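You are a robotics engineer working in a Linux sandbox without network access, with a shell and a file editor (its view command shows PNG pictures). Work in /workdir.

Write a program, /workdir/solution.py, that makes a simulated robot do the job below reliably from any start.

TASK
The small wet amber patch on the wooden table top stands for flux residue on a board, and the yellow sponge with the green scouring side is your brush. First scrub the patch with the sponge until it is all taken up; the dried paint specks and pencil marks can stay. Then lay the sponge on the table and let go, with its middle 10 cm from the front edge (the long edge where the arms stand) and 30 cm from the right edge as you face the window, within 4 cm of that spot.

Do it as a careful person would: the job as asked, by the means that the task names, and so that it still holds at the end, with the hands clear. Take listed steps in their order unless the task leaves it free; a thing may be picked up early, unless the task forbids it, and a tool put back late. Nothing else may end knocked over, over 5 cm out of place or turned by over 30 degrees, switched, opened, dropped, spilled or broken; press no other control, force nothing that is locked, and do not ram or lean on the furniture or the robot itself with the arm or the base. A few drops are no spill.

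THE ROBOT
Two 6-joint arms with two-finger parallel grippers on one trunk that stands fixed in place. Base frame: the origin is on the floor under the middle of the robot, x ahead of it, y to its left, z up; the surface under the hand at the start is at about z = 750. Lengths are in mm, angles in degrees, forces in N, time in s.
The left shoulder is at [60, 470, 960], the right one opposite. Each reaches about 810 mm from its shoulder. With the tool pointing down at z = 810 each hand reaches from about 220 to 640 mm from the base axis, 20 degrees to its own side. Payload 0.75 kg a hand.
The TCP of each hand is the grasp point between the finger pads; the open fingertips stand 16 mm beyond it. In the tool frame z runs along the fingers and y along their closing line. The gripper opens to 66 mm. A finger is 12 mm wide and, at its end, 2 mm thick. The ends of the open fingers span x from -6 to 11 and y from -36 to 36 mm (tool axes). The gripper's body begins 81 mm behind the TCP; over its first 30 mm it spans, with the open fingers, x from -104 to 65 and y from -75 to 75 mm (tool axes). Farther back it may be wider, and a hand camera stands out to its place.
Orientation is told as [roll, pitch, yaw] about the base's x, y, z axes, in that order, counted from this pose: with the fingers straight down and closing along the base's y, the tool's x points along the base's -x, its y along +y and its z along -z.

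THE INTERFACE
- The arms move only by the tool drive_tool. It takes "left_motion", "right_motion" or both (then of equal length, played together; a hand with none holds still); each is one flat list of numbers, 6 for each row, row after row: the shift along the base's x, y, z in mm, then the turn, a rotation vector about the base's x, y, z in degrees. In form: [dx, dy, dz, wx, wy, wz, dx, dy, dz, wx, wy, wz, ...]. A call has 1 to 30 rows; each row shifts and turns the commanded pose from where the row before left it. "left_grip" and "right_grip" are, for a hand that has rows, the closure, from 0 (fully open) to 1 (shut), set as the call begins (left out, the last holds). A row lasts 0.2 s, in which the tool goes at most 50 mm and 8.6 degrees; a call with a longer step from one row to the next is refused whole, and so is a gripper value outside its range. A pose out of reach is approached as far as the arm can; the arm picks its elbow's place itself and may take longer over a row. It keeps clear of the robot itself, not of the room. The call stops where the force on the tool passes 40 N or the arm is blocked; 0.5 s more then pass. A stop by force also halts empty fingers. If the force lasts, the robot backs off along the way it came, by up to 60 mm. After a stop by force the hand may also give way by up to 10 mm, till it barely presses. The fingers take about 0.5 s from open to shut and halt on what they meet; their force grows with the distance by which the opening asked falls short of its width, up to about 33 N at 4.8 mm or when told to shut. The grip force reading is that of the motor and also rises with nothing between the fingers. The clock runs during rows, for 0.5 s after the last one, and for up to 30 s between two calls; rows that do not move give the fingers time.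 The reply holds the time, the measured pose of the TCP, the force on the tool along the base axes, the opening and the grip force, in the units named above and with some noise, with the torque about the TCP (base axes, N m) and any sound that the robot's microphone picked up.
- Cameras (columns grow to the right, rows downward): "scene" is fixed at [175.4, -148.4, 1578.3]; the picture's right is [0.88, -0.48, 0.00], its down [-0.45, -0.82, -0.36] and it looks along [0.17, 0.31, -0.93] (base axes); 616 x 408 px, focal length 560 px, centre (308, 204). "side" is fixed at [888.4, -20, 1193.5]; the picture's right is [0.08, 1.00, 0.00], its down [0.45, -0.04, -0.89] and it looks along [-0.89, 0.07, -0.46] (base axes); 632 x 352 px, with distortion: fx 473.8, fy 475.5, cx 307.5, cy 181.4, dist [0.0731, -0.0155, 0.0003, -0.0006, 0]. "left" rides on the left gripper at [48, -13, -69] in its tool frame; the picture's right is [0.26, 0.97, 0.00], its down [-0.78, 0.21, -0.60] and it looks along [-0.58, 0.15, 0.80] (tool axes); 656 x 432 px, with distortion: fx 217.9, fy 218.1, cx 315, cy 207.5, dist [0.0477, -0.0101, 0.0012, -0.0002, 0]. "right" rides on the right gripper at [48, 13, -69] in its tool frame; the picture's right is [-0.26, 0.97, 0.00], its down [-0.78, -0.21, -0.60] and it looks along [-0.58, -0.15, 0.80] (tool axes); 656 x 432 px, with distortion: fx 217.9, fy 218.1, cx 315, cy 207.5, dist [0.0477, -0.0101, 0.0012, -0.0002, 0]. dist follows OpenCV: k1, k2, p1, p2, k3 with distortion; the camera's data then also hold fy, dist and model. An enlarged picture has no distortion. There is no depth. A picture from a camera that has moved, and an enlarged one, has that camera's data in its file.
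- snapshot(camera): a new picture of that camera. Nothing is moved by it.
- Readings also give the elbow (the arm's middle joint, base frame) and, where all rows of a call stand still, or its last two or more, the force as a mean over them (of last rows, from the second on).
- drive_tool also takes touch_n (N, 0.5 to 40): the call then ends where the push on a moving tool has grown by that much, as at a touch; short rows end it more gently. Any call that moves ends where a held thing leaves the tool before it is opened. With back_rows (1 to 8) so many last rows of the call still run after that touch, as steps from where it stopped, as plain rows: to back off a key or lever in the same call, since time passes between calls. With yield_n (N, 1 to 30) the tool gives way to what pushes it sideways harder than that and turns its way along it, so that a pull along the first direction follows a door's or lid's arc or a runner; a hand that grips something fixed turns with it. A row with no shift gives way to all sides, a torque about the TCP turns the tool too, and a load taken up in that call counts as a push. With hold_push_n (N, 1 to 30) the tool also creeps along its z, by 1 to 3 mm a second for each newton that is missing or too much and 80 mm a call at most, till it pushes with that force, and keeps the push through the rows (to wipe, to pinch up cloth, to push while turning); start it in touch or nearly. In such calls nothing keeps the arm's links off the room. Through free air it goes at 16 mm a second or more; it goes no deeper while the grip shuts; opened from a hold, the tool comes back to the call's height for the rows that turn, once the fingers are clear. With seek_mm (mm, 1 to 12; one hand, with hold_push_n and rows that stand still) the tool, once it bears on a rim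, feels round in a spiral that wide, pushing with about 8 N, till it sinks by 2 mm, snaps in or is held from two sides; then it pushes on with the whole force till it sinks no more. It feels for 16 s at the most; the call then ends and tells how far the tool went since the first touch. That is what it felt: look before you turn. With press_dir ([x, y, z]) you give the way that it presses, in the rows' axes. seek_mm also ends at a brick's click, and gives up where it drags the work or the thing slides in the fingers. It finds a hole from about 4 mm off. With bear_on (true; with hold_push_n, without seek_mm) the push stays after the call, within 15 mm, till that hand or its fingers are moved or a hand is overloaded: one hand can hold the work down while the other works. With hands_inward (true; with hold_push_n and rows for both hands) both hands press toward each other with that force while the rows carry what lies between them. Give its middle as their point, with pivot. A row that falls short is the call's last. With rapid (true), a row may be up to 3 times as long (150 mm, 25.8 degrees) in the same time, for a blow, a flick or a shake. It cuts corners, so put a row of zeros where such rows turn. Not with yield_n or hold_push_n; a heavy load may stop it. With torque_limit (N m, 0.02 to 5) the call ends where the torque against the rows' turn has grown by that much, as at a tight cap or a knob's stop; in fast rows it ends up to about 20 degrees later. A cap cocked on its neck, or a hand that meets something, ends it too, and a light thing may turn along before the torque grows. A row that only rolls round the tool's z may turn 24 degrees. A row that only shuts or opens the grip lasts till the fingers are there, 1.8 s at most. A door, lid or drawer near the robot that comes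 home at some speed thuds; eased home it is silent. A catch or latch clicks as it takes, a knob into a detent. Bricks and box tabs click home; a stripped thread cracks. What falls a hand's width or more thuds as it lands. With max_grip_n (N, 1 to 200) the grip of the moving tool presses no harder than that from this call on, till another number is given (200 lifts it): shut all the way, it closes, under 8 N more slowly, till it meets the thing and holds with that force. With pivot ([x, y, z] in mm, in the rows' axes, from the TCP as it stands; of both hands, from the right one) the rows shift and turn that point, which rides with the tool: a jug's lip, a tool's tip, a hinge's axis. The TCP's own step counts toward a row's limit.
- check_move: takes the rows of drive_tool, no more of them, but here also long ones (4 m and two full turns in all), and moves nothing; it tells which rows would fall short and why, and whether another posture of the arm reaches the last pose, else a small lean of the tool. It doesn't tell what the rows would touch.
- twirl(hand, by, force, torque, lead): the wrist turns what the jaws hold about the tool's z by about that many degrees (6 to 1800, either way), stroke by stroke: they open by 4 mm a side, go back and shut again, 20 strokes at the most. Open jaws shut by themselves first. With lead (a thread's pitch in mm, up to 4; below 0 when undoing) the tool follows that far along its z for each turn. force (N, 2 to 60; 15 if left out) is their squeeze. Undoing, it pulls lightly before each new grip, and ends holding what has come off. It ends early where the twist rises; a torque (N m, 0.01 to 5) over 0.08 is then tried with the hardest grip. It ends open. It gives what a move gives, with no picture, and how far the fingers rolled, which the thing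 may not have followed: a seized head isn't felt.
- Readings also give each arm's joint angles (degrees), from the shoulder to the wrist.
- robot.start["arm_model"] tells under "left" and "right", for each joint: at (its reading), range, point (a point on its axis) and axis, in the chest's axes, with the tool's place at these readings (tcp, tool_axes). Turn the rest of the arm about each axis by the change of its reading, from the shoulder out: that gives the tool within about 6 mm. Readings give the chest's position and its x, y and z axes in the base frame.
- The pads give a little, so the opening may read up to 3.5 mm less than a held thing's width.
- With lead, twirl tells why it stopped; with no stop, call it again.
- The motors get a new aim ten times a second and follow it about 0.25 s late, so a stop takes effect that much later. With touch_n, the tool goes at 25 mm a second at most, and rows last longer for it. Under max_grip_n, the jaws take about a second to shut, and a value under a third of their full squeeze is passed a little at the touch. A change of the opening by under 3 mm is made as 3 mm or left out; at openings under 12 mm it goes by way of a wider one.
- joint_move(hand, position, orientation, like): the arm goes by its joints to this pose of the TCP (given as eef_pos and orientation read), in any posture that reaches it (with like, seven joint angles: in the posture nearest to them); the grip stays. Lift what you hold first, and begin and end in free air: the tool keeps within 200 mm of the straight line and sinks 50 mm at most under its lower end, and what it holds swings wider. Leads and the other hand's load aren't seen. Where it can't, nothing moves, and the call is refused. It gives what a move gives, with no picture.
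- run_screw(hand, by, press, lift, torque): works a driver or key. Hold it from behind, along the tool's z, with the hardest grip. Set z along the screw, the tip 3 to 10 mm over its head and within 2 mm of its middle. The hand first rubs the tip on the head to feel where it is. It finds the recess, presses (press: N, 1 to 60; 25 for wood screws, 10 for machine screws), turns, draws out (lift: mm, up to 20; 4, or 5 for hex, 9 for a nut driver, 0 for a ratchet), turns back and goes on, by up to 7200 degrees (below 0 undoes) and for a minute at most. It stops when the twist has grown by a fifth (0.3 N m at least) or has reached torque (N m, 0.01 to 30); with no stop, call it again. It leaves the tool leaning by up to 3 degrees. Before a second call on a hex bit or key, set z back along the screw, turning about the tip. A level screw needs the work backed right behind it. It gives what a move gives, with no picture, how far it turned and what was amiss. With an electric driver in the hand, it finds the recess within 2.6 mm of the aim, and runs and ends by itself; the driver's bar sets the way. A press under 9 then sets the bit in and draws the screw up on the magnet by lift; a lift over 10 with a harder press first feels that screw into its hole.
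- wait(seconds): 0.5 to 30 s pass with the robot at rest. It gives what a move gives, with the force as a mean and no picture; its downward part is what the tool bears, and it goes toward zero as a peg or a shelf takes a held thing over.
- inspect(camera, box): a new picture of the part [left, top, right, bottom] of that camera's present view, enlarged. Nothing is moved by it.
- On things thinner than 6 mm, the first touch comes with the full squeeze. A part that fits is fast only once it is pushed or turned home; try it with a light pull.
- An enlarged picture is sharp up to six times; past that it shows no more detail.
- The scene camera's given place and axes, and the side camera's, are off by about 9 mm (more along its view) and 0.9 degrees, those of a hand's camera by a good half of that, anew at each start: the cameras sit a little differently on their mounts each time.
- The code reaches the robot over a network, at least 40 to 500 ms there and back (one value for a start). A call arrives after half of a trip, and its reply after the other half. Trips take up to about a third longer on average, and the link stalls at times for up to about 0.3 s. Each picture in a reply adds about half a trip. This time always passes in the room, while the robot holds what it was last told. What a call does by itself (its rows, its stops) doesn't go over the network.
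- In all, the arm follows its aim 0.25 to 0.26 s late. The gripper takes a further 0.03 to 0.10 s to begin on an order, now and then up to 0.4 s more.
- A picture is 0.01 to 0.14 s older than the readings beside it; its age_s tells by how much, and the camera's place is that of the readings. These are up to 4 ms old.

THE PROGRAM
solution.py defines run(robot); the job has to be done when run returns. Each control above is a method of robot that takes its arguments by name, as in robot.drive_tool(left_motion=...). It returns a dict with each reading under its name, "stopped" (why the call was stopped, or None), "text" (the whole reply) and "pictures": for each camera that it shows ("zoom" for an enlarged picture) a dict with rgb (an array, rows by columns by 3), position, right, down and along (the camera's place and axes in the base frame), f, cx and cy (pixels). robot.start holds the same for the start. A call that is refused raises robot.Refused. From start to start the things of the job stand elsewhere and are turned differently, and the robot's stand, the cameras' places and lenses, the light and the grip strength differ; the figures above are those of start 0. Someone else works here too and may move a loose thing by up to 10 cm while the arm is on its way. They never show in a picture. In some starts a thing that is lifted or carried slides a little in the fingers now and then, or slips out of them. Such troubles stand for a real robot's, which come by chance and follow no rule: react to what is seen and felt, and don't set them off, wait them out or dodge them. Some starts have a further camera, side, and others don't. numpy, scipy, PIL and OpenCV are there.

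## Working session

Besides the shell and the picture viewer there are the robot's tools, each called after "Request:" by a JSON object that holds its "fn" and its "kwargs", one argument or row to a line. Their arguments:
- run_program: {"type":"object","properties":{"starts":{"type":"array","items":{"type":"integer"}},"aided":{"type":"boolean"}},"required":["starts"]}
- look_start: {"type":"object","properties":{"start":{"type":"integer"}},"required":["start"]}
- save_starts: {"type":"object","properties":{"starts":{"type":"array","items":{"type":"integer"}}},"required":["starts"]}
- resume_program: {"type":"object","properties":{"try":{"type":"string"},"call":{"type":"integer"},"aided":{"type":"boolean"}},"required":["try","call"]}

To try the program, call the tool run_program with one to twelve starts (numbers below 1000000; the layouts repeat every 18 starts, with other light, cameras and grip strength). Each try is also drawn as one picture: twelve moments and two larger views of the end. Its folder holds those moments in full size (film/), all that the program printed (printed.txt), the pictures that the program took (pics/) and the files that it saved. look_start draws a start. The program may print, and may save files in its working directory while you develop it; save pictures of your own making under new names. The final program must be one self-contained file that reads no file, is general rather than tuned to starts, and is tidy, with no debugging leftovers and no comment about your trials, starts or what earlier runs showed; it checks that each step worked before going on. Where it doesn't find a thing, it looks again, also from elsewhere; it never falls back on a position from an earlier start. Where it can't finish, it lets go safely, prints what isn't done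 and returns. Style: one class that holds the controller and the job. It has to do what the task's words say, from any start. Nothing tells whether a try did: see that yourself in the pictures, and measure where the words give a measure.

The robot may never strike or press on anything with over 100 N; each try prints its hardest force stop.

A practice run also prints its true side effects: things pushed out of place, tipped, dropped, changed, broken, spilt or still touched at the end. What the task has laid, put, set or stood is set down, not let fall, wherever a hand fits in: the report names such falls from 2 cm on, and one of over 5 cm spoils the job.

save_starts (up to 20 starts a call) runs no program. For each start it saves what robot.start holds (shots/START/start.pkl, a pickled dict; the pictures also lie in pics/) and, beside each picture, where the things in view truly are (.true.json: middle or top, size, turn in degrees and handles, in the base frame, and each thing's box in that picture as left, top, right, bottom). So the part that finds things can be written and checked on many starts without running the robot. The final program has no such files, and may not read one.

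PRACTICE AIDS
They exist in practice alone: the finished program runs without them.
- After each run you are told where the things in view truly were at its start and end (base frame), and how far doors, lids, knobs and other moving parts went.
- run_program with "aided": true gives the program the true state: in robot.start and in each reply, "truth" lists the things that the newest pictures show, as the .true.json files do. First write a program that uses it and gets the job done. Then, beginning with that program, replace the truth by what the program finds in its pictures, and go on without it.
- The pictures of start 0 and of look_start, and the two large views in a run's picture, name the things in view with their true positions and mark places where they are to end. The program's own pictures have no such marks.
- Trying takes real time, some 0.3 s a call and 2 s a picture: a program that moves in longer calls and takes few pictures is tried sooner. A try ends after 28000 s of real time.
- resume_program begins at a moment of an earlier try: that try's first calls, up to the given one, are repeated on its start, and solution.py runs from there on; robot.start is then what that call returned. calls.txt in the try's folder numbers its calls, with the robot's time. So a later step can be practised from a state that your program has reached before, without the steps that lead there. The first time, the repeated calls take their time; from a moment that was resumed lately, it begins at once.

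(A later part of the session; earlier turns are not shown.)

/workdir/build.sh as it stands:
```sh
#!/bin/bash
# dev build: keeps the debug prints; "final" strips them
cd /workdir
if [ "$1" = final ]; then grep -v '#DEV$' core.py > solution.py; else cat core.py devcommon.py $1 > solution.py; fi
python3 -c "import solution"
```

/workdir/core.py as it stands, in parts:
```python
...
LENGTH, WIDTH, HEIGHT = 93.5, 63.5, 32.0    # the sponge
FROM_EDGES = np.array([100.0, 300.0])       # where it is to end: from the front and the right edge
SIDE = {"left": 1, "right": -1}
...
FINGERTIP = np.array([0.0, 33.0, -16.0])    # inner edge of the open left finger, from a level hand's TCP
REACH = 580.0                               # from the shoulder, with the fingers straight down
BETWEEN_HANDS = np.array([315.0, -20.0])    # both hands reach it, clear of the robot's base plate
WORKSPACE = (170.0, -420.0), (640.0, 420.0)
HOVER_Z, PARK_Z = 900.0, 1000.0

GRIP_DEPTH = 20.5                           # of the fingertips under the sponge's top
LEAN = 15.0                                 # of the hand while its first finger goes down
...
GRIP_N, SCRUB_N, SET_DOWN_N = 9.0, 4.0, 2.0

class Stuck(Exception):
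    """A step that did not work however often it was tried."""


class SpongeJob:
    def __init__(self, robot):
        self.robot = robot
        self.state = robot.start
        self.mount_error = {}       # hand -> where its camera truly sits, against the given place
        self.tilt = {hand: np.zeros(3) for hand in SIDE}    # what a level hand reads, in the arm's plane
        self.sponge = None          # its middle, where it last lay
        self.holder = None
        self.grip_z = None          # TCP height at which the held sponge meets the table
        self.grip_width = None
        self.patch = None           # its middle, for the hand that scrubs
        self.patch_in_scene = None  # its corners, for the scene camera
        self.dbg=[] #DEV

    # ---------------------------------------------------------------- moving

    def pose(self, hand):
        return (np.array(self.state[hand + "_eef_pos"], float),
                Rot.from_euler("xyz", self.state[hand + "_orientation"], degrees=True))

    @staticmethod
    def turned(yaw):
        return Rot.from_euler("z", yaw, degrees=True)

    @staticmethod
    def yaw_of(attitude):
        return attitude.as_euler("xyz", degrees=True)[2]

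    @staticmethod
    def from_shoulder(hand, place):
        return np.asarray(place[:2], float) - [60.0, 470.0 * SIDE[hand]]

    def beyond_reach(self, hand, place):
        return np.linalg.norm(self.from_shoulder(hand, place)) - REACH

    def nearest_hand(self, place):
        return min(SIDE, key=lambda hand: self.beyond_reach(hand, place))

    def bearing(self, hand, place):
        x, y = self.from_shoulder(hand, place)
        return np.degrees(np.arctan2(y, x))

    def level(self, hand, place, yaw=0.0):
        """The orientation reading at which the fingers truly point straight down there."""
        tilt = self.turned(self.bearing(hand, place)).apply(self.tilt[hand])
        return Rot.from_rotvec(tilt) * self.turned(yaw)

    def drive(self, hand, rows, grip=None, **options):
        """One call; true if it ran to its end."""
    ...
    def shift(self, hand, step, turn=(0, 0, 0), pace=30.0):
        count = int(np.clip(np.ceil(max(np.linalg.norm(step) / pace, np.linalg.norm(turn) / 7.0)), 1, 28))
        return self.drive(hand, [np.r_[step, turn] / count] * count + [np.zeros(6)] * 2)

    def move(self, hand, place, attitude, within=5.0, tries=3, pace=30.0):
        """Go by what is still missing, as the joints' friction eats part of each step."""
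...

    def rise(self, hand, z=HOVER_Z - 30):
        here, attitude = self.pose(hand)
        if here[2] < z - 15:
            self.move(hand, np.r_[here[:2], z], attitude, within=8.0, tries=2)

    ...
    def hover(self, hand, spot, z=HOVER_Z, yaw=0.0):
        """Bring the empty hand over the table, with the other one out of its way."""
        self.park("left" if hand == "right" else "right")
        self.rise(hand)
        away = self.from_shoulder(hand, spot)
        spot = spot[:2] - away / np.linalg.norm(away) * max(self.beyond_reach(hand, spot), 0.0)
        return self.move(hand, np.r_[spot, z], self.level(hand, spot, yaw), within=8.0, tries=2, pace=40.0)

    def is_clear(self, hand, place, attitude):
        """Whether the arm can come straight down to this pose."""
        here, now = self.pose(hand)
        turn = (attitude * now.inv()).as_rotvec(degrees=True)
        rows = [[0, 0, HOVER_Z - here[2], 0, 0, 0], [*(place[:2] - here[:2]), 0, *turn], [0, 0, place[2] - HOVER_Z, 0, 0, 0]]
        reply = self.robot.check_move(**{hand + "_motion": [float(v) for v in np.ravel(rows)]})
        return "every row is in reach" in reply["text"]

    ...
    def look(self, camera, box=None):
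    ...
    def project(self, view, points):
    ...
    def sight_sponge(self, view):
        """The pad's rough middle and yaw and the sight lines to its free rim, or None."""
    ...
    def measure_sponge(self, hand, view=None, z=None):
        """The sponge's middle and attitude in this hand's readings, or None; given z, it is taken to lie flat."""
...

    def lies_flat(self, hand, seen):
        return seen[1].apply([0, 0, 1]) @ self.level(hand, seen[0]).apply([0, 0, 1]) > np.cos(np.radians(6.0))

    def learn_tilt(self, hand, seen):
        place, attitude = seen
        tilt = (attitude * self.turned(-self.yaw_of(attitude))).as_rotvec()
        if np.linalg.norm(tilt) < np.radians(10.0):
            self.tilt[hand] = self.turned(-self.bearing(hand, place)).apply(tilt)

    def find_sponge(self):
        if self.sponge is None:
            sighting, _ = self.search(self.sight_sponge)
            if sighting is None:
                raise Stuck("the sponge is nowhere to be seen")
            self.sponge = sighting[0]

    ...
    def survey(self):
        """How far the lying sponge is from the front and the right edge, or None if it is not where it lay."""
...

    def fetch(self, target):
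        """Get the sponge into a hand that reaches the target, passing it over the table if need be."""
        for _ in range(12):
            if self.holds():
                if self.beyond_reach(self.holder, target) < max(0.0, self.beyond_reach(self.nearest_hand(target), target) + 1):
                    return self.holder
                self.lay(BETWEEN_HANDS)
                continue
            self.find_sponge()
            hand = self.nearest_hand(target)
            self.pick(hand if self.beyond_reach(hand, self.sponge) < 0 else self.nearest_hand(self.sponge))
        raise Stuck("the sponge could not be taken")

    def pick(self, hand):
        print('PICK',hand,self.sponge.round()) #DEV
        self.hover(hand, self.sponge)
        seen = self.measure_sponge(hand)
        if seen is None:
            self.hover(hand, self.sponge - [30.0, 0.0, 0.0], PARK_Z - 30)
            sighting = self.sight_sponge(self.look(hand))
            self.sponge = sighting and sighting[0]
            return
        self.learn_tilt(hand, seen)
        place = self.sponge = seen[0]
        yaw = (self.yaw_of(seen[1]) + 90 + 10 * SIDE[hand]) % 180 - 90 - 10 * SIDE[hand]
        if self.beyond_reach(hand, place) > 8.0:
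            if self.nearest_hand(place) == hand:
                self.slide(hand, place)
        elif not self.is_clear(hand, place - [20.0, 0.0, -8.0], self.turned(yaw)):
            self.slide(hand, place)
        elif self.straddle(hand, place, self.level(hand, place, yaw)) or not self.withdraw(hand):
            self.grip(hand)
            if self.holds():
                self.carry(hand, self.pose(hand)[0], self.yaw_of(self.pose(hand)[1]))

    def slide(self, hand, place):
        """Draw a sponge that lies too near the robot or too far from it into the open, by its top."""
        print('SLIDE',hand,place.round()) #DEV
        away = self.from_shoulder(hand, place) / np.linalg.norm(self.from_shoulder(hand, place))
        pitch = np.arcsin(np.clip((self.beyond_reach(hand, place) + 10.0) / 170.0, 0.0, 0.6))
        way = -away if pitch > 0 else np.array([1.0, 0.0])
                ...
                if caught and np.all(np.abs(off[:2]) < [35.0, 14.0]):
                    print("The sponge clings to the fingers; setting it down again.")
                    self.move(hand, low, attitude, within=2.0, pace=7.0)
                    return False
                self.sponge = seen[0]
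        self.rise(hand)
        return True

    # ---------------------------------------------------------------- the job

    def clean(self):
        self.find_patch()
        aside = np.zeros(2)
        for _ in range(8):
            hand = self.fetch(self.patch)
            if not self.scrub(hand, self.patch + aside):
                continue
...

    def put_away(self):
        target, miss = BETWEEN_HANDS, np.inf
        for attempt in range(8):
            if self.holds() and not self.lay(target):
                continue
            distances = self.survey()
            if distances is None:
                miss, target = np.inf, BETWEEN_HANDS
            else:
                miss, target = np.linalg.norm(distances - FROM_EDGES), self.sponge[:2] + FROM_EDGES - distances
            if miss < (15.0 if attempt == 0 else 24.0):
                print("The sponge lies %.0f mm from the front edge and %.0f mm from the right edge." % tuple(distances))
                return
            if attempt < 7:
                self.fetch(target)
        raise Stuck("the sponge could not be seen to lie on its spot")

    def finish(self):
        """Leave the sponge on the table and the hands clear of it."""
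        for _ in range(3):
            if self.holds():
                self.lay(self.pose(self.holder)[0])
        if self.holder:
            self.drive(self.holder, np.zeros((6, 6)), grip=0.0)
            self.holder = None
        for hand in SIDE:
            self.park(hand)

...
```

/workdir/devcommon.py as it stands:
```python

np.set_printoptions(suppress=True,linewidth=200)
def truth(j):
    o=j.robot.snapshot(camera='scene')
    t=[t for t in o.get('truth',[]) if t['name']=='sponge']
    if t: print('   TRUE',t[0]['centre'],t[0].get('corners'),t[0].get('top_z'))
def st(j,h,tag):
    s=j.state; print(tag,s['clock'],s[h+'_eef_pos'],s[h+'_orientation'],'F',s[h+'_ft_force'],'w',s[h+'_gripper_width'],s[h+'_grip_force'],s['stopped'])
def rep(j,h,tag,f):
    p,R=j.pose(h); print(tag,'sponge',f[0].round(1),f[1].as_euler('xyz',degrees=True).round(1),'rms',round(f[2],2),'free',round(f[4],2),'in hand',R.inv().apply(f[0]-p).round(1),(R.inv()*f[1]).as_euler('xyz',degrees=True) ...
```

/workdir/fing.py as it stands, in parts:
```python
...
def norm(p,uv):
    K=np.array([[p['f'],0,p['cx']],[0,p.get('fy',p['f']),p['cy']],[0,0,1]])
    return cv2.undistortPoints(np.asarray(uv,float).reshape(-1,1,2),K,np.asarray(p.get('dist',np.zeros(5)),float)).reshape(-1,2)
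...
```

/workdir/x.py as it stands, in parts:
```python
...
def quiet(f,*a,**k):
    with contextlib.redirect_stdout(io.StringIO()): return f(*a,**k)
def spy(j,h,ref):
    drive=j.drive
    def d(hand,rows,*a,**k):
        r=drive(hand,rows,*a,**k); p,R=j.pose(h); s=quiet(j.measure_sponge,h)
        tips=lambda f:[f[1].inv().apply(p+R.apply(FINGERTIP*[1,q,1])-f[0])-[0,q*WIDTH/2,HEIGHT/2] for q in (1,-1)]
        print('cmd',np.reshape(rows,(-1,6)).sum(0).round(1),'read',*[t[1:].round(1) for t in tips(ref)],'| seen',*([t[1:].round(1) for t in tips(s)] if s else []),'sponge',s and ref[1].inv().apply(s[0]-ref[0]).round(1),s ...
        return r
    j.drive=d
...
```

Request:
{"fn": "resume_program", "kwargs": {
  "try": "012_start0",
  "call": 177
}}

```text
start 0: the program ran to its end; ended at 321 s after 33 calls; force stops 0; side effects: none; picture: runs/017_start0/film.png
truly, at the start (base frame, mm): sponge middle [383.0, -31.0, 766.0]; painting table top [650.0, 400.0, 750.0], turned -90.0 degrees; fine brush middle [602.0, 165.0, 759.0], turned 0.0 degrees; round brush middle [602.0, 187.0, 760.0], turned 0.0 degrees; thick brush middle [602.0, 143.0, 761.0], turned 0.0 degrees; brush rest middle [645.0, 165.0, 758.0], turned -90.0 degrees; jar cap middle [622.0, 406.0, 783.0], turned 147.0 degrees; paint jar middle [622.0, 406.0, 768.0], turned 147.0 degrees; shape worksheet middle [625.0, -100.0, 750.0], its own corners [[515.0, 45.0, 750.0], [525.0, -252.0, 750.0], [735.0, -245.0, 750.0], [725.0, 52.0, 750.0]], 100% lying open; letter worksheet middle [637.0, 409.0, 750.0], its own corners [[532.0, 557.0, 750.0], [532.0, 260.0, 750.0], [742.0, 260.0, 750.0], [742.0, 557.0, 750.0]], 100% lying open; paint jar middle [621.0, 485.0, 768.0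], turned -90.0 degrees
truly, at the end (base frame, mm): sponge middle [321.0, -15.0, 766.0]; painting table top [650.0, 400.0, 750.0], turned -90.0 degrees; shape worksheet middle [625.0, -100.0, 750.0], its own corners [[515.0, 45.0, 750.0], [525.0, -252.0, 750.0], [735.0, -245.0, 750.0], [725.0, 52.0, 750.0]], 100% lying open; thick brush middle [602.0, 143.0, 761.0], turned 0.0 degrees; fine brush middle [602.0, 165.0, 759.0], turned 0.0 degrees; round brush middle [602.0, 187.0, 760.0], turned 0.0 degrees; brush rest middle [645.0, 165.0, 758.0], turned -90.0 degrees
0.4 0.1 1.5] rot [-0.  -0.1 -0.1] dq [ 0.  -0.1  0.  -0.2  0.   0.1  0. ] F [-8. -0. -7.]
[2, 0, 0] -> [2.6 0.  4.1] rot [-0.  -0.5 -0.1] dq [ 0.   0.   0.  -0.7  0.   0.4  0. ] F [-11.  -1.  -6.]
[2, 0, 0] -> [4.1 0.1 6.9] rot [-0.  -0.7  0. ] dq [ 0.   0.   0.  -1.3  0.   0.5  0.1] F [-19.  -1.  -4.]
[2, 0, 0] -> [1.8 0.  2.4] rot [ 0.1 -0.3  0. ] dq [ 0.   0.   0.  -0.5  0.   0.2  0. ] F [-23.  -2.  -2.]
[2, 0, 0] -> [2.7 0.2 5.1] rot [-0.  -0.4 -0. ] dq [ 0.   0.   0.  -1.   0.   0.6  0.2] F [-26.  -3.  -0.]
[0, 0, -3] -> [-0.1  0.  -0.9] rot [0. 0. 0.] dq [0.  0.1 0.  0.  0.  0.  0. ] F [-17.  -1.   2.]
[0, 0, -3] -> [ 0.6 -0.1 -3.4] rot [-0.   0.   0.1] dq [ 0.   0.4  0.  -0.1  0.  -0.4  0. ] F [-17.  -2.   3.]
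[0, 0, -3] -> [ 1.   0.3 -2.2] rot [-0.  -0.1  0.1] dq [ 0.   0.2  0.   0.   0.  -0.3  0. ] F [-13.  -1.   3.]
[0, 0, 3] -> [ 0.1  0.  -0.1] rot [0. 0. 0.] dq [0. 0. 0. 0. 0. 0. 0.] F [-15.  -2.   0.]
[0, 0, 3] -> [-1.2  0.1  0.2] rot [ 0.   0.3 -0.1] dq [ 0.   0.   0.  -0.1  0.   0.3  0. ] F [-23.  -2.  -2.]
[0, 0, 3] -> [ 0.1 -0.3  2.1] rot [-0.1  0.2 -0. ] dq [ 0.   0.   0.  -0.4  0.   0.6  0.1] F [-23.  -1.  -3.]
[0, 0, 3] -> [-0.3 -0.3  1.8] rot [0.  0.1 0. ] dq [ 0.   0.   0.  -0.3  0.   0.5  0.2] F [-21.  -2.  -3.]
[0, 0, 3] -> [0.6 0.2 2.7] rot [0. 0. 0.] dq [ 0.   0.   0.  -0.5 -0.1  0.5  0.2] F [-5. -1. -2.]
[0, 0, -3] -> [ 0.1  0.  -0.1] rot [0. 0. 0.] dq [ 0.   0.   0.   0.   0.  -0.1  0. ] F [4. 0. 2.]
[0, 0, -3] -> [ 1.7  0.3 -0.4] rot [-0.  -0.5  0.1] dq [ 0.   0.   0.   0.   0.  -0.5 -0.1] F [12.  1.  4.]
[0, 0, -3] -> [-0.5 -0.2 -2.8] rot [ 0.1 -0.   0. ] dq [ 0.   0.1  0.   0.5  0.1 -0.6 -0.1] F [12.  1.  4.]
[0, 0, -3] -> [ 0.5  0.2 -1.1] rot [-0.  -0.2  0.1] dq [ 0.   0.   0.   0.2  0.  -0.4 -0.1] F [9. 1. 6.]
[0, 0, -3] -> [ 0.2 -0.  -0.4] rot [-0.  -0.1 -0. ] dq [ 0.   0.   0.   0.1  0.  -0.1 -0.1] F [0. 0. 4.]
[0, 2, 0] -> [-0.1  1.3 -1. ] rot [ 0.1 -0.1 -0.2] dq [-0.1  0.   0.   0.1  0.  -0.2 -0.3] F [8. 1. 6.]
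[0, 2, 0] -> [-0.1  1.4 -0.5] rot [0. 0. 0.] dq [-0.1  0.   0.   0.1  0.  -0.1 -0.1] F [-14.  -2.   2.]
[0, 2, 0] -> [-0.4  1.9 -1.1] rot [-0.1  0.2  0.1] dq [-0.2  0.2  0.  -0.1  0.   0.1 -0.2] F [-20.  -3.   1.]
[0, -2, 0] -> [ 0.1 -0.  -0.1] rot [0. 0. 0.] dq [0.  0.  0.  0.  0.  0.1 0. ] F [-5. -0.  1.]
[0, -2, 0] -> [-0.1 -1.4  0. ] rot [ 0.  -0.  -0.1] dq [0.1 0.  0.  0.  0.  0.  0.1] F [-23.  -1.   1.]
[0, -2, 0] -> [ 0.5 -2.6 -0.1] rot [0. 0. 0.] dq [ 0.3  0.1  0.  -0.2  0.   0.   0.3] F [-18.  -1.   1.]
```

```bash
cd /workdir && awk '$2>374 && $2<383' runs/012_start0/calls.txt | tr '\n' ';'; cat > e1.py <<'E'
def run(robot):
    h='left'; j=SpongeJob(robot); j.mount_error[h]=np.array([5.6,.1,0])
    j.tilt[h]=j.turned(62).apply((Rot.from_euler('xyz',[-1.3,-1,-61.7],degrees=True)*j.turned(61.7)).as_rotvec())
    s=j.measure_sponge(h); ref=(np.r_[s[0][:2],768.2],j.level(h,s[0],j.yaw_of(s[1])))
    spy(j,h,ref)
    for k in range(4): j.shift(h,[0,0,-3])
    for k in range(8): j.shift(h,[0,0,6])
E
cat exp.py e1.py > x.py; ./build.sh x.py
```

```text
249 375.0 s drive_tool;250 376.3 s drive_tool;251 377.5 s drive_tool;252 377.6 s snapshot;253 379.8 s drive_tool;254 381.4 s drive_tool;255 381.6 s snapshot;
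```

Request:
{"fn": "resume_program", "kwargs": {
  "try": "012_start0",
  "call": 252
}}

```text
start 0: the program ran to its end; ended at 396 s after 25 calls; force stops 0; side effects: none; picture: runs/018_start0/film.png
truly, at the start (base frame, mm): sponge middle [383.0, -31.0, 766.0]; painting table top [650.0, 400.0, 750.0], turned -90.0 degrees; fine brush middle [602.0, 165.0, 759.0], turned 0.0 degrees; round brush middle [602.0, 187.0, 760.0], turned 0.0 degrees; thick brush middle [602.0, 143.0, 761.0], turned 0.0 degrees; brush rest middle [645.0, 165.0, 758.0], turned -90.0 degrees; jar cap middle [622.0, 406.0, 783.0], turned 147.0 degrees; paint jar middle [622.0, 406.0, 768.0], turned 147.0 degrees; shape worksheet middle [625.0, -100.0, 750.0], its own corners [[515.0, 45.0, 750.0], [525.0, -252.0, 750.0], [735.0, -245.0, 750.0], [725.0, 52.0, 750.0]], 100% lying open; letter worksheet middle [637.0, 409.0, 750.0], its own corners [[532.0, 557.0, 750.0], [532.0, 260.0, 750.0], [742.0, 260.0, 750.0], [742.0, 557.0, 750.0]], 100% lying open; paint jar middle [621.0, 485.0, 768.0], turned -90.0 degrees
truly, at the end (base frame, mm): sponge middle [302.0, -18.0, 766.0]; painting table top [650.0, 400.0, 750.0], turned -90.0 degrees; shape worksheet middle [625.0, -100.0, 750.0], its own corners [[515.0, 45.0, 750.0], [525.0, -252.0, 750.0], [735.0, -245.0, 750.0], [725.0, 52.0, 750.0]], 100% lying open; thick brush middle [602.0, 143.0, 761.0], turned 0.0 degrees; fine brush middle [602.0, 165.0, 759.0], turned 0.0 degrees; round brush middle [602.0, 187.0, 760.0], turned 0.0 degrees; brush rest middle [645.0, 165.0, 758.0], turned -90.0 degrees
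   left 378.0 sponge [299.9 -22.6 769.8] [  4.   -0.7 -59.1] rms 0.53 in hand [ -4.1   1.6 -12. ] [5.5 0.7 2.8]
cmd [ 0.  0. -3.  0.  0.  0.] read [ -0.5 -19. ] [ -2.9 -19. ] | seen [ -0.4 -21.2] [ -2.8 -18.1] sponge [-0.3 -0.1  0.6] [ 2.7 -0.8 -2. ]
cmd [ 0.  0. -3.  0.  0.  0.] read [ -0.4 -19.2] [ -2.8 -19.1] | seen [ -0.2 -18.9] [ -2.7 -18.7] sponge [-0.1  0.1 -0.3] [ 0.1 -0.8 -2.6]
cmd [ 0.  0. -3.  0.  0.  0.] read [ -0.4 -19.7] [ -2.8 -19.6] | seen [  0.2 -19.1] [ -2.3 -19.1] sponge [ 0.  -0.2 -0.6] [-0.1 -0.7 -2.8]
cmd [ 0.  0. -3.  0.  0.  0.] read [ -0.6 -20. ] [ -3.  -19.9] | seen [ -0.1 -19.4] [ -2.6 -19.5] sponge [ 0.  -0.  -0.6] [-0.2 -0.8 -2.9]
cmd [0. 0. 6. 0. 0. 0.] read [ -0.4 -21.7] [ -2.9 -21.7] | seen [ -0.1 -21.2] [ -2.6 -21.2] sponge [ 0.  -0.  -0.6] [-0.1 -0.8 -2.6]
cmd [0. 0. 6. 0. 0. 0.] read [ -0.2 -21.8] [ -2.7 -21.7] | seen [ -0.1 -21.3] [ -2.6 -21.3] sponge [-0.2 -0.  -0.5] [-0.1 -0.7 -1.9]
cmd [0. 0. 6. 0. 0. 0.] read [ -0.4 -21.8] [ -2.8 -21.7] | seen [ -0.4 -21.3] [ -2.8 -21.3] sponge [-0.5  0.  -0.4] [-0.1 -0.7 -1.4]
cmd [0. 0. 6. 0. 0. 0.] read [  0.6 -21. ] [ -1.8 -21.1] | seen [  0.4 -20.7] [ -2.1 -20.9] sponge [-0.7  0.2 -0.2] [ 0.  -0.7 -1.2]
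cmd [0. 0. 6. 0. 0. 0.] read [  0.1 -16.4] [ -2.3 -16.5] | seen [  0.1 -16.2] [ -2.4 -16.3] sponge [-0.7 -0.  -0.2] [-0.  -0.6 -1.2]
cmd [0. 0. 6. 0. 0. 0.] read [  0.3 -12. ] [ -2.1 -12.1] | seen [  0.5 -11.6] [ -2.  -11.8] sponge [-0.4 -0.2 -0.3] [-0.  -0.5 -1.2]
cmd [0. 0. 6. 0. 0. 0.] read [ 0.  -6.8] [-2.4 -7. ] | seen [ 0.2 -6.5] [-2.3 -6.7] sponge [-0.3 -0.2 -0.3] [ 0.  -0.5 -1.2]
cmd [0. 0. 6. 0. 0. 0.] read [-0.1 -0.6] [-2.5 -0.8] | seen [ 0.5 -0.4] [-2.  -0.6] sponge [-0.  -0.6 -0.1] [-0.  -0.5 -1.3]
```

```bash
cd /workdir && sed -n 8,14p runs/012_start7/calls.txt | tr '\n' ';'; cat > e1.py <<'E'
def run(robot):
    h='left'; j=SpongeJob(robot); j.mount_error[h]=np.array([2.5,-.1,-1.5])
    s=j.measure_sponge(h); j.learn_tilt(h,s)
    j.drive(h,np.zeros((3,6)),grip=0.6)
    for depth,back in ((2,12),(5,12),(8,14),(2,0),(5,0),(8,0),(8,20),(12,20)):
        place=s[0]; att=j.level(h,place)
        j.move(h,place+[-back,0,62],att,3.0)
        s=quiet(j.measure_sponge,h) or s; place=s[0]
        top=place+[-back,0,32-depth]
        for _ in range(8):
            p=j.pose(h)[0]
            if p[2]<top[2]+1: break
            j.shift(h,[0,0,top[2]-p[2]] if _ else top-p,pace=8.)
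        p=j.pose(h)[0]; j.shift(h,[18,0,0],pace=5.); q=j.pose(h)[0]
        t=[t for t in robot.snapshot(camera=h).get('truth',[]) if t['name']=='sponge']
        j.move(h,np.r_[q[:2],860],att,6.); s2=quiet(j.measure_sponge,h)
        print('want',depth,back,'depth %.1f->%.1f back %.1f hand moved %.1f'%(place[2]+32-p[2],place[2]+32-q[2],place[0]-p[0],q[0]-p[0]),'top',t and t[0]['top_z'],'sponge moved',s2 and (s2[0]-place).round(1),s2 and round(j.yaw_of(s2[1])))
        s=s2 or s
E
cat exp.py e1.py > x.py; ./build.sh x.py
```

```text
8 11.5 s drive_tool;9 11.6 s snapshot;10 14.8 s drive_tool;11 14.9 s snapshot;12 15.0 s check_move;13 16.4 s drive_tool;14 18.0 s drive_tool;
```

Request:
{"fn": "resume_program", "kwargs": {
  "try": "012_start7",
  "call": 11,
  "aided": true
}}

```text
start 7: the program ran to its end; ended at 115 s after 91 calls; force stops 0; side effects: none; picture: runs/019_start7/film.png
truly, at the start (base frame, mm): sponge middle [230.0, 21.0, 766.0]; painting table top [550.0, 400.0, 750.0], turned -90.0 degrees; jar cap middle [469.0, 424.0, 783.0], turned -55.0 degrees; jar cap middle [522.0, 406.0, 783.0], turned 148.0 degrees; paint jar middle [469.0, 424.0, 768.0], turned -55.0 degrees; paint jar middle [522.0, 406.0, 768.0], turned 148.0 degrees; shape worksheet middle [525.0, -100.0, 750.0], its own corners [[415.0, 45.0, 750.0], [425.0, -252.0, 750.0], [635.0, -245.0, 750.0], [625.0, 52.0, 750.0]], 100% lying open; paint jar middle [487.0, 484.0, 768.0], turned -90.0 degrees; letter worksheet middle [537.0, 409.0, 750.0], its own corners [[432.0, 557.0, 750.0], [432.0, 260.0, 750.0], [642.0, 260.0, 750.0], [642.0, 557.0, 750.0]], 100% lying open; paint jar middle [520.0, 485.0, 768.0], turned -90.0 degrees; paint jar middle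 [553.0, 486.0, 768.0], turned -90.0 degrees; thick brush middle [501.0, 143.0, 761.0], turned 0.0 degrees; round brush middle [501.0, 187.0, 760.0], turned 0.0 degrees; fine brush middle [501.0, 165.0, 759.0], turned 0.0 degrees; paint jar middle [589.0, 487.0, 768.0], turned -90.0 degrees; brush rest middle [545.0, 165.0, 758.0], turned -90.0 degrees
truly, at the end (base frame, mm): sponge middle [301.0, 53.0, 766.0]; painting table top [550.0, 400.0, 750.0], turned -90.0 degrees; thick brush middle [501.0, 143.0, 761.0], turned 0.0 degrees; fine brush middle [501.0, 165.0, 759.0], turned 0.0 degrees; round brush middle [501.0, 187.0, 760.0], turned 0.0 degrees; shape worksheet middle [525.0, -100.0, 750.0], its own corners [[415.0, 45.0, 750.0], [425.0, -252.0, 750.0], [635.0, -245.0, 750.0], [625.0, 52.0, 750.0]], 100% lying open; brush rest middle [545.0, 165.0, 758.0], turned -90.0 degrees; jar cap middle [469.0, 424.0, 783.0], turned -55.0 degrees; paint jar middle [469.0, 424.0, 768.0], turned -55.0 degrees; jar cap middle [522.0, 406.0, 783.0], turned 148.0 degrees; rinsing glass middle [700.0, 185.0, 796.0], turned -90.0 degrees; paint jar middle [522.0, 406.0, 768.0], turned 148.0 degrees; mixing dish middle [725.0, 65.0, 765.0], turned -90.0 degrees
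   left 14.9 sponge [225.4  10.8 763.2] [ 0.7  1.1 81.8] rms 0.19 in hand [  -5.4   -7.3 -138. ] [ 1.8  1.5 81.9]
want 2 12 depth 1.1->3.6 back 13.0 hand moved 12.6 top 783.0 sponge moved [10.3  4.6  0.1] 81
want 5 12 depth 4.5->6.3 back 10.2 hand moved 11.0 top 784.0 sponge moved [ 8.5  2.5 -0.1] 81
want 8 14 depth 7.8->9.7 back 13.4 hand moved 8.7 top 784.0 sponge moved [ 8.4  3.7 -0.1] 80
want 2 0 depth 1.2->2.3 back -2.0 hand moved 11.8 top 785.0 sponge moved [10.7  1.5  0.2] 80
want 5 0 depth 4.3->5.7 back -0.4 hand moved 10.7 top 787.0 sponge moved [8.7 3.4 0.4] 81
want 8 0 depth 7.4->9.1 back -1.2 hand moved 10.3 top 787.0 sponge moved [ 8.9  4.  -0.1] 81
want 8 20 depth 8.3->11.2 back 18.9 hand moved 9.3 top 785.0 sponge moved [ 6.   2.3 -0.7] 80
want 12 20 depth 11.2->12.3 back 17.6 hand moved 9.3 top 785.0 sponge moved [ 8.2  4.  -0.8] 79
```

```bash
cd /workdir && cp core.py core_v5.py && sed -n 284,300p core.py && python3 - <<'E'
import re
s=open('core.py').read()
def rep(a,b,n=1):
    global s
    assert s.count(a)==n,(a,s.count(a))
    s=s.replace(a,b)
def block(start,end,new):
    global s
    i=s.index(start); k=s.index(end,i)
    s=s[:i]+new+s[k:]

rep('''BETWEEN_HANDS = np.array([315.0, -20.0])    # both hands reach it, clear of the robot's base plate''',
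    '''HANDOVER = {"left": np.array([310.0, -10.0]),   # where that hand lays the sponge for the other one
            "right": np.array([310.0, 10.0])}''')
block('GRIP_DEPTH = 20.5','\n\nclass Stuck','''GRIP_N = 9.0
GRIP_DEPTH = 20.0                           # of the fingertips under the sponge's top
LEAN = 15.0                                 # of the hand while its first finger goes down
CARRY, PRESS = 34.0, 8.0                    # TCP over the lying sponge's middle; the foam's give sets the push
STROKE = 45.0                               # to either side of the patch
''')
rep('''        self.grip_z = None          # TCP height at which the held sponge meets the table
''','')
rep('''    @staticmethod
    def from_shoulder(hand, place):
        return np.asarray(place[:2], float) - [60.0, 470.0 * SIDE[hand]]
''','''    @staticmethod
    def from_shoulder(hand, place):
        return np.array([place[0] - 60.0, place[1] - 470.0 * SIDE[hand], 0.0])

    def outward(self, hand, place):
        return self.from_shoulder(hand, place) / np.linalg.norm(self.from_shoulder(hand, place))
''')
rep("        x, y = self.from_shoulder(hand, place)\n","        x, y, _ = self.from_shoulder(hand, place)\n")
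rep('''    def rise(self, hand''','''    def edge_on(self, hand, place, attitude, tries=6, pace=8.0):
        """Close in on a pose only ever downward and outward; a joint that reverses makes the hand jump."""
        outward = self.outward(hand, place)
        turn = (attitude * self.pose(hand)[1].inv()).as_rotvec(degrees=True)
        for attempt in range(tries):
            step = place - self.pose(hand)[0]
            step -= outward * min(step @ outward, 0.0) + [0.0, 0.0, max(step[2], 0.0)]
            if attempt and np.linalg.norm(step * [1, 1, 0.7]) < 1.8:
                break
            if not self.shift(hand, step, turn * (attempt == 0), pace):
                return False
        return True

    def rise(self, hand''')
rep('''        away = self.from_shoulder(hand, spot)
        spot = spot[:2] - away / np.linalg.norm(away) * max(self.beyond_reach(hand, spot), 0.0)
''','''        spot = spot[:2] - self.outward(hand, spot)[:2] * max(self.beyond_reach(hand, spot), 0.0)
''')
block('    def fetch(self, target):','    # ---------------------------------------------------------------- the job','''    def fetch(self, target):
        """Get the sponge into a hand that reaches the target, passing it over the table if need be."""
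        hand = self.nearest_hand(target)
        for _ in range(20):
            if not self.holds():
                self.find_sponge()
                self.pick(hand if self.beyond_reach(hand, self.sponge) < -10.0 else self.nearest_hand(self.sponge))
            elif self.holder == hand or self.beyond_reach(self.holder, target) < -10.0:
                return self.holder
            else:
                self.lay(HANDOVER[self.holder])
        raise Stuck("the sponge could not be taken")

    def pick(self, hand):
        print('PICK',hand,self.sponge.round()) #DEV
        self.hover(hand, self.sponge)
        seen = self.measure_sponge(hand)
        if seen is None:
            self.hover(hand, self.sponge - [30.0, 0.0, 0.0], PARK_Z - 30)
            sighting = self.sight_sponge(self.look(hand))
            self.sponge = sighting and sighting[0]
            return
        self.learn_tilt(hand, seen)
        place = self.sponge = seen[0]
        attitude = self.level(hand, place, (self.yaw_of(seen[1]) + 90 + 10 * SIDE[hand]) % 180 - 90 - 10 * SIDE[hand])
        side = -1 if attitude.apply([0, 1, 0]) @ self.outward(hand, place) > 0 else 1
        if self.beyond_reach(hand, place) > 0.0:
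            if self.nearest_hand(place) == hand:
                self.slide(hand, place, -self.outward(hand, place))
        elif not all(self.is_clear(hand, *self.beside(hand, place - [8.0, 0.0, 0.0], attitude, side, *stage))
                     for stage in ((12.0, 10.0, LEAN, 10.0), (-6.0, 24.0, 0.0, 0.0))):
            self.slide(hand, place, np.array([1.0, 0.0, 0.0]))
        elif self.straddle(hand, attitude, side) or not self.withdraw(hand):
            self.grip(hand)
            if self.holds():
                self.carry(hand, self.pose(hand)[0], self.yaw_of(self.pose(hand)[1]))

    def slide(self, hand, place, way):
        """Draw a sponge that lies too near the robot or too far from it a little into the open.

        A light touch behind its middle and a short stroke keep it from rolling over.
        """
        print('SLIDE',hand,place.round()) #DEV
        on_top = place - 13.0 * way + [0.0, 0.0, HEIGHT / 2]
        pitch = np.arcsin(np.clip((self.beyond_reach(hand, on_top) + 30.0) / 170.0, 0.0, 0.65))
        attitude = (Rot.from_rotvec(pitch * np.cross(self.outward(hand, place), [0.0, 0.0, 1.0]))
                    * self.level(hand, place, self.bearing(hand, place) if pitch > 0 else 0.0))
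        on_top -= attitude.apply(FINGERTIP * [1, 0, 1])
        self.drive(hand, np.zeros((3, 6)), grip=0.6)
        if (self.move(hand, on_top + [0, 0, 40] - 4.0 * self.outward(hand, place), attitude, within=3.0)
                and self.edge_on(hand, on_top - [0, 0, 4], attitude)):
            st(self,hand,'on top') #DEV
            self.shift(hand, 28.0 * way, pace=6.0)
            st(self,hand,'drawn') #DEV
            self.sponge = place + 20.0 * way
        self.rise(hand)
        self.drive(hand, np.zeros((3, 6)), grip=0.0)

    def beside(self, hand, place, attitude, side, gap, depth, lean, short):
        """The pose that puts one fingertip a gap off the sponge's long side, short of its middle."""
        leaning = attitude * Rot.from_euler("x", -side * lean, degrees=True)
        along = -short * (attitude.apply([1.0, 0.0, 0.0]) @ self.outward(hand, place))
        tip = place + attitude.apply([along, side * (WIDTH / 2 + gap), HEIGHT / 2 - depth])
        return tip - leaning.apply(FINGERTIP * [1, side, 1]), leaning

    def straddle(self, hand, attitude, side):
        """Get the open fingers down past the sponge's long sides.

        They clear it by less than the arm can be steered, so the hand leans, nudges
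        the sponge with its lower finger and rights itself round that fingertip.
        """
        def stage(gap, depth, lean, short):
            return self.beside(hand, self.sponge, attitude, side, gap, depth, lean, short)

        for approach, where in ((self.move, (22.0, -60.0, LEAN, 20.0)), (self.edge_on, (15.0, -14.0, LEAN, 12.0))):
            for _ in range(3):
                seen = approach(hand, *stage(*where), pace=15.0) and self.measure_sponge(hand)
                if not seen:
                    return False
                moved = np.linalg.norm(seen[0] - self.sponge)
                self.sponge, attitude = seen
                if moved < 8.0:
                    break
                if moved > 25.0 or approach == self.edge_on:
                    return False
        if not self.lies_flat(hand, seen):
            return False
        self.learn_tilt(hand, seen)
        if not (hand in self.mount_error and self.edge_on(hand, *stage(8.0, 10.5, LEAN, 6.0))
                and self.trace(hand,seen) #DEV
                and self.edge_on(hand, *stage(-2.0, 10.5, LEAN, 3.0), tries=3, pace=5.0)
                and self.trace(hand,seen) #DEV
                and self.edge_on(hand, *stage(-5.0, 10.5, 0.0, -2.0), tries=1, pace=1.5)):
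            return False
        self.trace(hand,seen) #DEV
        up = attitude.apply([0.0, 0.0, 1.0])
        here, now = self.pose(hand)
        if not self.edge_on(hand, here + up * (HEIGHT - GRIP_DEPTH - (here - self.sponge) @ up), now, pace=4.0):
            return False
        for nudges_left in (2, 1, 0):
            seen = self.measure_sponge(hand)
            if seen is None:
                return False
            here, now = self.pose(hand)
            along, across, below = now.inv().apply(seen[0] - here)
            depth = HEIGHT + below
            if abs(along) > 16.0 or abs(across) > 4.5:
                return False
            if depth > GRIP_DEPTH - 3.0 and self.lies_flat(hand, seen) or not nudges_left:
                self.sponge[:2] = seen[0][:2]
                return depth > GRIP_DEPTH - 5.0
            self.shift(hand, -5.0 * up)

    def trace(self,hand,f): #DEV
        p,R=self.pose(hand); print('tips',*[(f[1].inv().apply(p+R.apply(FINGERTIP*[1,q,1])-f[0])*[1,q,-1]-[0,WIDTH/2,-HEIGHT/2])[1:].round().astype(int) for q in (1,-1)]); return True #DEV
 #DEV
    def grip(self, hand):
        self.drive(hand, np.zeros((6, 6)), grip=1.0, max_grip_n=GRIP_N)
        self.drive(hand, np.zeros((10, 6)))
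        self.holder = hand
        self.grip_width = self.state[hand + "_gripper_width"]
        st(self,hand,'gripped') #DEV

    def let_go(self, hand):
        """Open the fingers and leave the sponge; if it clings to them, take hold of it again."""
        self.drive(hand, np.zeros((6, 6)), grip=0.0)
        self.holder = None
        self.sponge[:2] = self.pose(hand)[0][:2]
        if not self.withdraw(hand):
            self.grip(hand)

    def holds(self):
        """Whether the sponge sits well between the fingers; if it does not, they let go of it low down."""
        hand = self.holder
        if hand and not max(20.0, 0.65 * self.grip_width) < self.state[hand + "_gripper_width"] < 62.0:
            print("The sponge has slipped; taking it up anew.")
            st(self,hand,'slipped') #DEV
            here, attitude = self.pose(hand)
            if self.state[hand + "_gripper_width"] > 5.0:
                self.edge_on(hand, np.r_[here[:2], self.sponge[2] + HEIGHT / 2 + 4.0], attitude)
            self.let_go(hand)
        return self.holder is not None

    # ---------------------------------------------------------------- using it and laying it down

    def carry(self, hand, spot, yaw=0.0):
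        there = self.move(hand, np.r_[spot[:2], self.sponge[2] + CARRY], self.level(hand, spot, yaw), 4.0, pace=20.0)
        st(self,hand,'carried') #DEV
        return self.holds() and there

    def touch_down(self, hand, spot, yaw=0.0):
        if not self.carry(hand, spot, yaw):
            return False
        down = self.move(hand, np.r_[spot[:2], self.sponge[2] + PRESS], self.level(hand, spot, yaw), 1.5, 6, 6.0)
        st(self,hand,'down') #DEV
        return self.holds() and down

    def scrub(self, hand, spot):
        """Rub to and fro over the spot and lift the sponge off; true if every stroke was run."""
        if not self.touch_down(hand, spot):
            return False
        stroke = [[0, way * STROKE / 3, 0, 0, 0, 0] for way in [1] * 3 + [-1] * 6 + [1] * 3]
        for _ in range(2):
            done = self.drive(hand, stroke * 2)
            st(self,hand,'scrubbed') #DEV
            if not (self.holds() and done):
                return False
        return self.carry(hand, self.pose(hand)[0])

    def lay(self, spot):
        """Set the sponge down and leave it, with the fingers closing across the arm's plane.

        The joints' slack moves a rising hand within that plane, so it can't brush the sponge then.
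        """
        hand = self.holder
        for ahead, askew in ((0, 0), (6, 0), (12, 0), (18, 0), (18, 15), (18, 30), (12, 45), (0, 70)):
            there = spot[:2] + [ahead, 0.0]
            yaw = self.bearing(hand, there) + askew * SIDE[hand]
            if self.is_clear(hand, np.r_[there, self.sponge[2] + PRESS], self.level(hand, there, yaw)):
                break
        print('LAY',hand,spot.round(),ahead,askew) #DEV
        if not self.touch_down(hand, there, yaw):
            return False
        rest, attitude = self.pose(hand)
        for _ in range(10):
            here, now = self.pose(hand)
            if here[2] > rest[2] + 1.0:
                break
            self.shift(hand, np.r_[rest[:2] - here[:2], 4.0], (attitude * now.inv()).as_rotvec(degrees=True))
        st(self,hand,'slack') #DEV
        self.let_go(hand)
        return self.holder is None

    def withdraw(self, hand):
        """Raise the open hand; if the sponge comes along, bring it back down and return false."""
        low, attitude = self.pose(hand)
        if low[2] < self.sponge[2] + HEIGHT + 6.0:
            self.move(hand, np.r_[low[:2], self.sponge[2] + HEIGHT + 14.0], attitude, within=3.0, tries=4, pace=7.0)
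            view = self.look(hand)
            seen = self.measure_sponge(hand, view)
            here, now = self.pose(hand)
            if seen:
                off = now.inv().apply(seen[0] - here)
                caught = (off[2] > 2.0 - HEIGHT or not self.lies_flat(hand, seen)) and np.all(np.abs(off[:2]) < [35, 14])
            else:
                caught = self.fills_hand(hand, view)
            if caught:
                print("The sponge clings to the fingers; setting it down again.")
                self.move(hand, low, attitude, within=2.0, tries=5, pace=7.0)
                return False
            if seen:
                self.sponge = seen[0]
        self.rise(hand)
        return True

''')
rep('''    def lies_flat(self''','''    def fills_hand(self, hand, view):
        """Whether the green pad looks as large as it would at the fingertips."""
        here, attitude = self.pose(hand)
        cells = np.mgrid[-60:61:2, -46:47:2, -16:-15].reshape(3, -1).T.astype(float)
        u, v = np.round(self.project(view, here + attitude.apply(cells))).astype(int).T
        red, green, _ = view["rgb"][v.clip(0, view["rgb"].shape[0] - 1), u.clip(0, view["rgb"].shape[1] - 1)].T
        print('fills',np.sum(green > 1.2 * red + 4) * 4.0 / (LENGTH * WIDTH)) #DEV
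        return np.sum(green > 1.2 * red + 4) * 4.0 > 0.85 * LENGTH * WIDTH

    def lies_flat(self''')
block('    def put_away(self):','    def finish(self)','''    def put_away(self):
        target = HANDOVER["left"]
        for attempts_left in range(7, -1, -1):
            if self.holds() and not self.lay(target):
                continue
            distances = self.survey()
            if distances is None:
                target = HANDOVER["left"]
            elif np.linalg.norm(distances - FROM_EDGES) < 24.0:
                print("The sponge lies %.0f mm from the front edge and %.0f mm from the right edge." % tuple(distances))
                return
            else:
                target = self.sponge[:2] + FROM_EDGES - distances
            if attempts_left:
                self.fetch(target)
        raise Stuck("the sponge could not be seen to lie on its spot")

''')
open('core.py','w').write(s)
E
grep -n "BETWEEN\|grip_z" core.py; ./build.sh; python3 - <<'E'
import sys; sys.path.insert(0,'/workdir')
import os; os.chdir('/workdir')
print(open('tf.py').read()[:900])
E
```

```text
        return None

    def measure_sponge(self, hand, view=None, z=None):
        """The sponge's middle and attitude in this hand's readings, or None; given z, it is taken to lie flat."""
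        view = view or self.look(hand)
        sighting = self.sight_sponge(view)
        if sighting is None:
            print('  ',hand,self.state['clock'],'no sighting') #DEV
            return None
        middle, yaw, slopes = sighting
        free = np.ones(6)
        if z is not None:
            middle[2], free[2:5] = z, 0.0
        now, pad = self.yaw_of(self.pose(hand)[1]), self.scouring_pad()
        start = self.level(hand, middle, now + (yaw - now + 90) % 180 - 90)

        def placed(x):
import cv2,numpy as np,json,glob,sys
from core import *
def loadview(f):
    v=json.load(open(f[:-4]+'.json')); v['rgb']=cv2.imread(f)[:,:,::-1].copy()
    v['axes']=np.array([v['right'],v['down'],v['along']]); v['position']=np.array(v['position'],float); return v
class R: start={}
j=SpongeJob(R)
if __name__=='__main__':
    fs=['runs/007_start16/pics/006_right.png','runs/007_start16/pics/013_right.png','runs/007_start7/pics/005_left.png']+sorted(glob.glob('runs/007_start10/pics/*right.png'))[1:3]+['shots/3/pics/000_left.png']
    ims=[cv2.resize(cv2.imread(f)[90:270,170:480],None,fx=2,fy=2) for f in fs]
    cv2.imwrite('v/a.png',np.vstack([np.hstack(ims[:3]),np.hstack(ims[3:])]))
```

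```bash
cd /workdir && cat >> devcommon.py <<'E'
import builtins
def print(*a,**k):
    with open('log.txt','a') as f: builtins.print(*a,file=f)
    if a and str(a[0]).startswith(('Done','Not','The')): builtins.print(*a)
E
sed -i 's/^def quiet.*/def quiet(f,*a,**k):/' exp.py; ./build.sh
```

```text
(no output)
```

Request:
{"fn": "run_program", "kwargs": {
  "starts": [0,7,6,8]
}}

```text
start 0: the program ran to its end; ended at 267 s after 166 calls; force stops 0; side effects: none; picture: runs/020_start0/film.png
truly, at the start (base frame, mm): sponge middle [383.0, -31.0, 766.0]; painting table top [650.0, 400.0, 750.0], turned -90.0 degrees; fine brush middle [602.0, 165.0, 759.0], turned 0.0 degrees; round brush middle [602.0, 187.0, 760.0], turned 0.0 degrees; thick brush middle [602.0, 143.0, 761.0], turned 0.0 degrees; brush rest middle [645.0, 165.0, 758.0], turned -90.0 degrees; jar cap middle [622.0, 406.0, 783.0], turned 147.0 degrees; paint jar middle [622.0, 406.0, 768.0], turned 147.0 degrees; shape worksheet middle [625.0, -100.0, 750.0], its own corners [[515.0, 45.0, 750.0], [525.0, -252.0, 750.0], [735.0, -245.0, 750.0], [725.0, 52.0, 750.0]], 100% lying open; letter worksheet middle [637.0, 409.0, 750.0], its own corners [[532.0, 557.0, 750.0], [532.0, 260.0, 750.0], [742.0, 260.0, 750.0], [742.0, 557.0, 750.0]], 100% lying open; paint jar middle [621.0, 485.0, 768.0], turned -90.0 degrees
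truly, at the end (base frame, mm): sponge middle [346.0, -21.0, 766.0]; painting table top [650.0, 400.0, 750.0], turned -90.0 degrees; jar cap middle [569.0, 424.0, 783.0], turned -55.0 degrees; paint jar middle [569.0, 424.0, 768.0], turned -55.0 degrees; jar cap middle [622.0, 406.0, 783.0], turned 147.0 degrees; paint jar middle [622.0, 406.0, 768.0], turned 147.0 degrees; letter worksheet middle [637.0, 409.0, 750.0], its own corners [[532.0, 557.0, 750.0], [532.0, 260.0, 750.0], [742.0, 260.0, 750.0], [742.0, 557.0, 750.0]], 100% lying open
The sponge lies 102 mm from the front edge and 307 mm from the right edge.
Done: the patch is gone and the sponge is on its spot.

start 7: the program ran to its end; ended at 227 s after 150 calls; force stops 0; side effects: none; picture: runs/020_start7/film.png
truly, at the start (base frame, mm): sponge middle [230.0, 21.0, 766.0]; painting table top [550.0, 400.0, 750.0], turned -90.0 degrees; jar cap middle [469.0, 424.0, 783.0], turned -55.0 degrees; jar cap middle [522.0, 406.0, 783.0], turned 148.0 degrees; paint jar middle [469.0, 424.0, 768.0], turned -55.0 degrees; paint jar middle [522.0, 406.0, 768.0], turned 148.0 degrees; shape worksheet middle [525.0, -100.0, 750.0], its own corners [[415.0, 45.0, 750.0], [425.0, -252.0, 750.0], [635.0, -245.0, 750.0], [625.0, 52.0, 750.0]], 100% lying open; paint jar middle [487.0, 484.0, 768.0], turned -90.0 degrees; letter worksheet middle [537.0, 409.0, 750.0], its own corners [[432.0, 557.0, 750.0], [432.0, 260.0, 750.0], [642.0, 260.0, 750.0], [642.0, 557.0, 750.0]], 100% lying open; paint jar middle [520.0, 485.0, 768.0], turned -90.0 degrees; paint jar middle [553.0, 486.0, 768.0], turned -90.0 degrees; thick brush middle [501.0, 143.0, 761.0], turned 0.0 degrees;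 round brush middle [501.0, 187.0, 760.0], turned 0.0 degrees; fine brush middle [501.0, 165.0, 759.0], turned 0.0 degrees; paint jar middle [589.0, 487.0, 768.0], turned -90.0 degrees; brush rest middle [545.0, 165.0, 758.0], turned -90.0 degrees
truly, at the end (base frame, mm): 
The sponge lies 96 mm from the front edge and 303 mm from the right edge.
Done: the patch is gone and the sponge is on its spot.

start 6: the program ran to its end; ended at 267 s after 164 calls; force stops 0; side effects: none; picture: runs/020_start6/film.png
truly, at the start (base frame, mm): sponge middle [265.0, -157.0, 766.0]; painting table top [600.0, 300.0, 750.0], turned -90.0 degrees; shape worksheet middle [575.0, -200.0, 750.0], its own corners [[465.0, -55.0, 750.0], [475.0, -352.0, 750.0], [685.0, -345.0, 750.0], [675.0, -48.0, 750.0]], 100% lying open; fine brush middle [551.0, 65.0, 759.0], turned 0.0 degrees; thick brush middle [551.0, 43.0, 761.0], turned 0.0 degrees; round brush middle [551.0, 87.0, 760.0], turned 0.0 degrees; brush rest middle [595.0, 65.0, 758.0], turned -90.0 degrees; jar cap middle [519.0, 324.0, 783.0], turned -55.0 degrees; jar cap middle [572.0, 306.0, 783.0], turned 148.0 degrees; paint jar middle [519.0, 324.0, 768.0], turned -55.0 degrees; paint jar middle [572.0, 306.0, 768.0], turned 148.0 degrees
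truly, at the end (base frame, mm): 
The sponge lies 107 mm from the front edge and 298 mm from the right edge.
Done: the patch is gone and the sponge is on its spot.

start 8: the program ran to its end; ended at 171 s after 98 calls; force stops 0; side effects: none; picture: runs/020_start8/film.png
truly, at the start (base frame, mm): sponge middle [284.0, -4.0, 766.0]; painting table top [600.0, 400.0, 750.0], turned -90.0 degrees; shape worksheet middle [575.0, -100.0, 750.0], its own corners [[465.0, 45.0, 750.0], [475.0, -252.0, 750.0], [685.0, -245.0, 750.0], [675.0, 52.0, 750.0]], 100% lying open; round brush middle [551.0, 187.0, 760.0], turned 0.0 degrees; fine brush middle [551.0, 165.0, 759.0], turned 0.0 degrees; thick brush middle [551.0, 143.0, 761.0], turned 0.0 degrees; brush rest middle [595.0, 165.0, 758.0], turned -90.0 degrees; jar cap middle [572.0, 406.0, 783.0], turned 148.0 degrees; paint jar middle [572.0, 406.0, 768.0], turned 148.0 degrees; letter worksheet middle [587.0, 409.0, 750.0], its own corners [[482.0, 557.0, 750.0], [482.0, 260.0, 750.0], [692.0, 260.0, 750.0], [692.0, 557.0, 750.0]], 100% lying open; mixing dish middle [775.0, -40.0, 765.0], turned -90.0 degrees
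truly, at the end (base frame, mm): sponge middle [306.0, -12.0, 766.0]; letter worksheet middle [587.0, 409.0, 750.0], its own corners [[482.0, 557.0, 750.0], [482.0, 260.0, 750.0], [692.0, 260.0, 750.0], [692.0, 557.0, 750.0]], 100% lying open; round brush middle [551.0, 187.0, 760.0], turned 0.0 degrees; fine brush middle [551.0, 165.0, 759.0], turned 0.0 degrees
The sponge lies 118 mm from the front edge and 307 mm from the right edge.
Done: the patch is gone and the sponge is on its spot.
```

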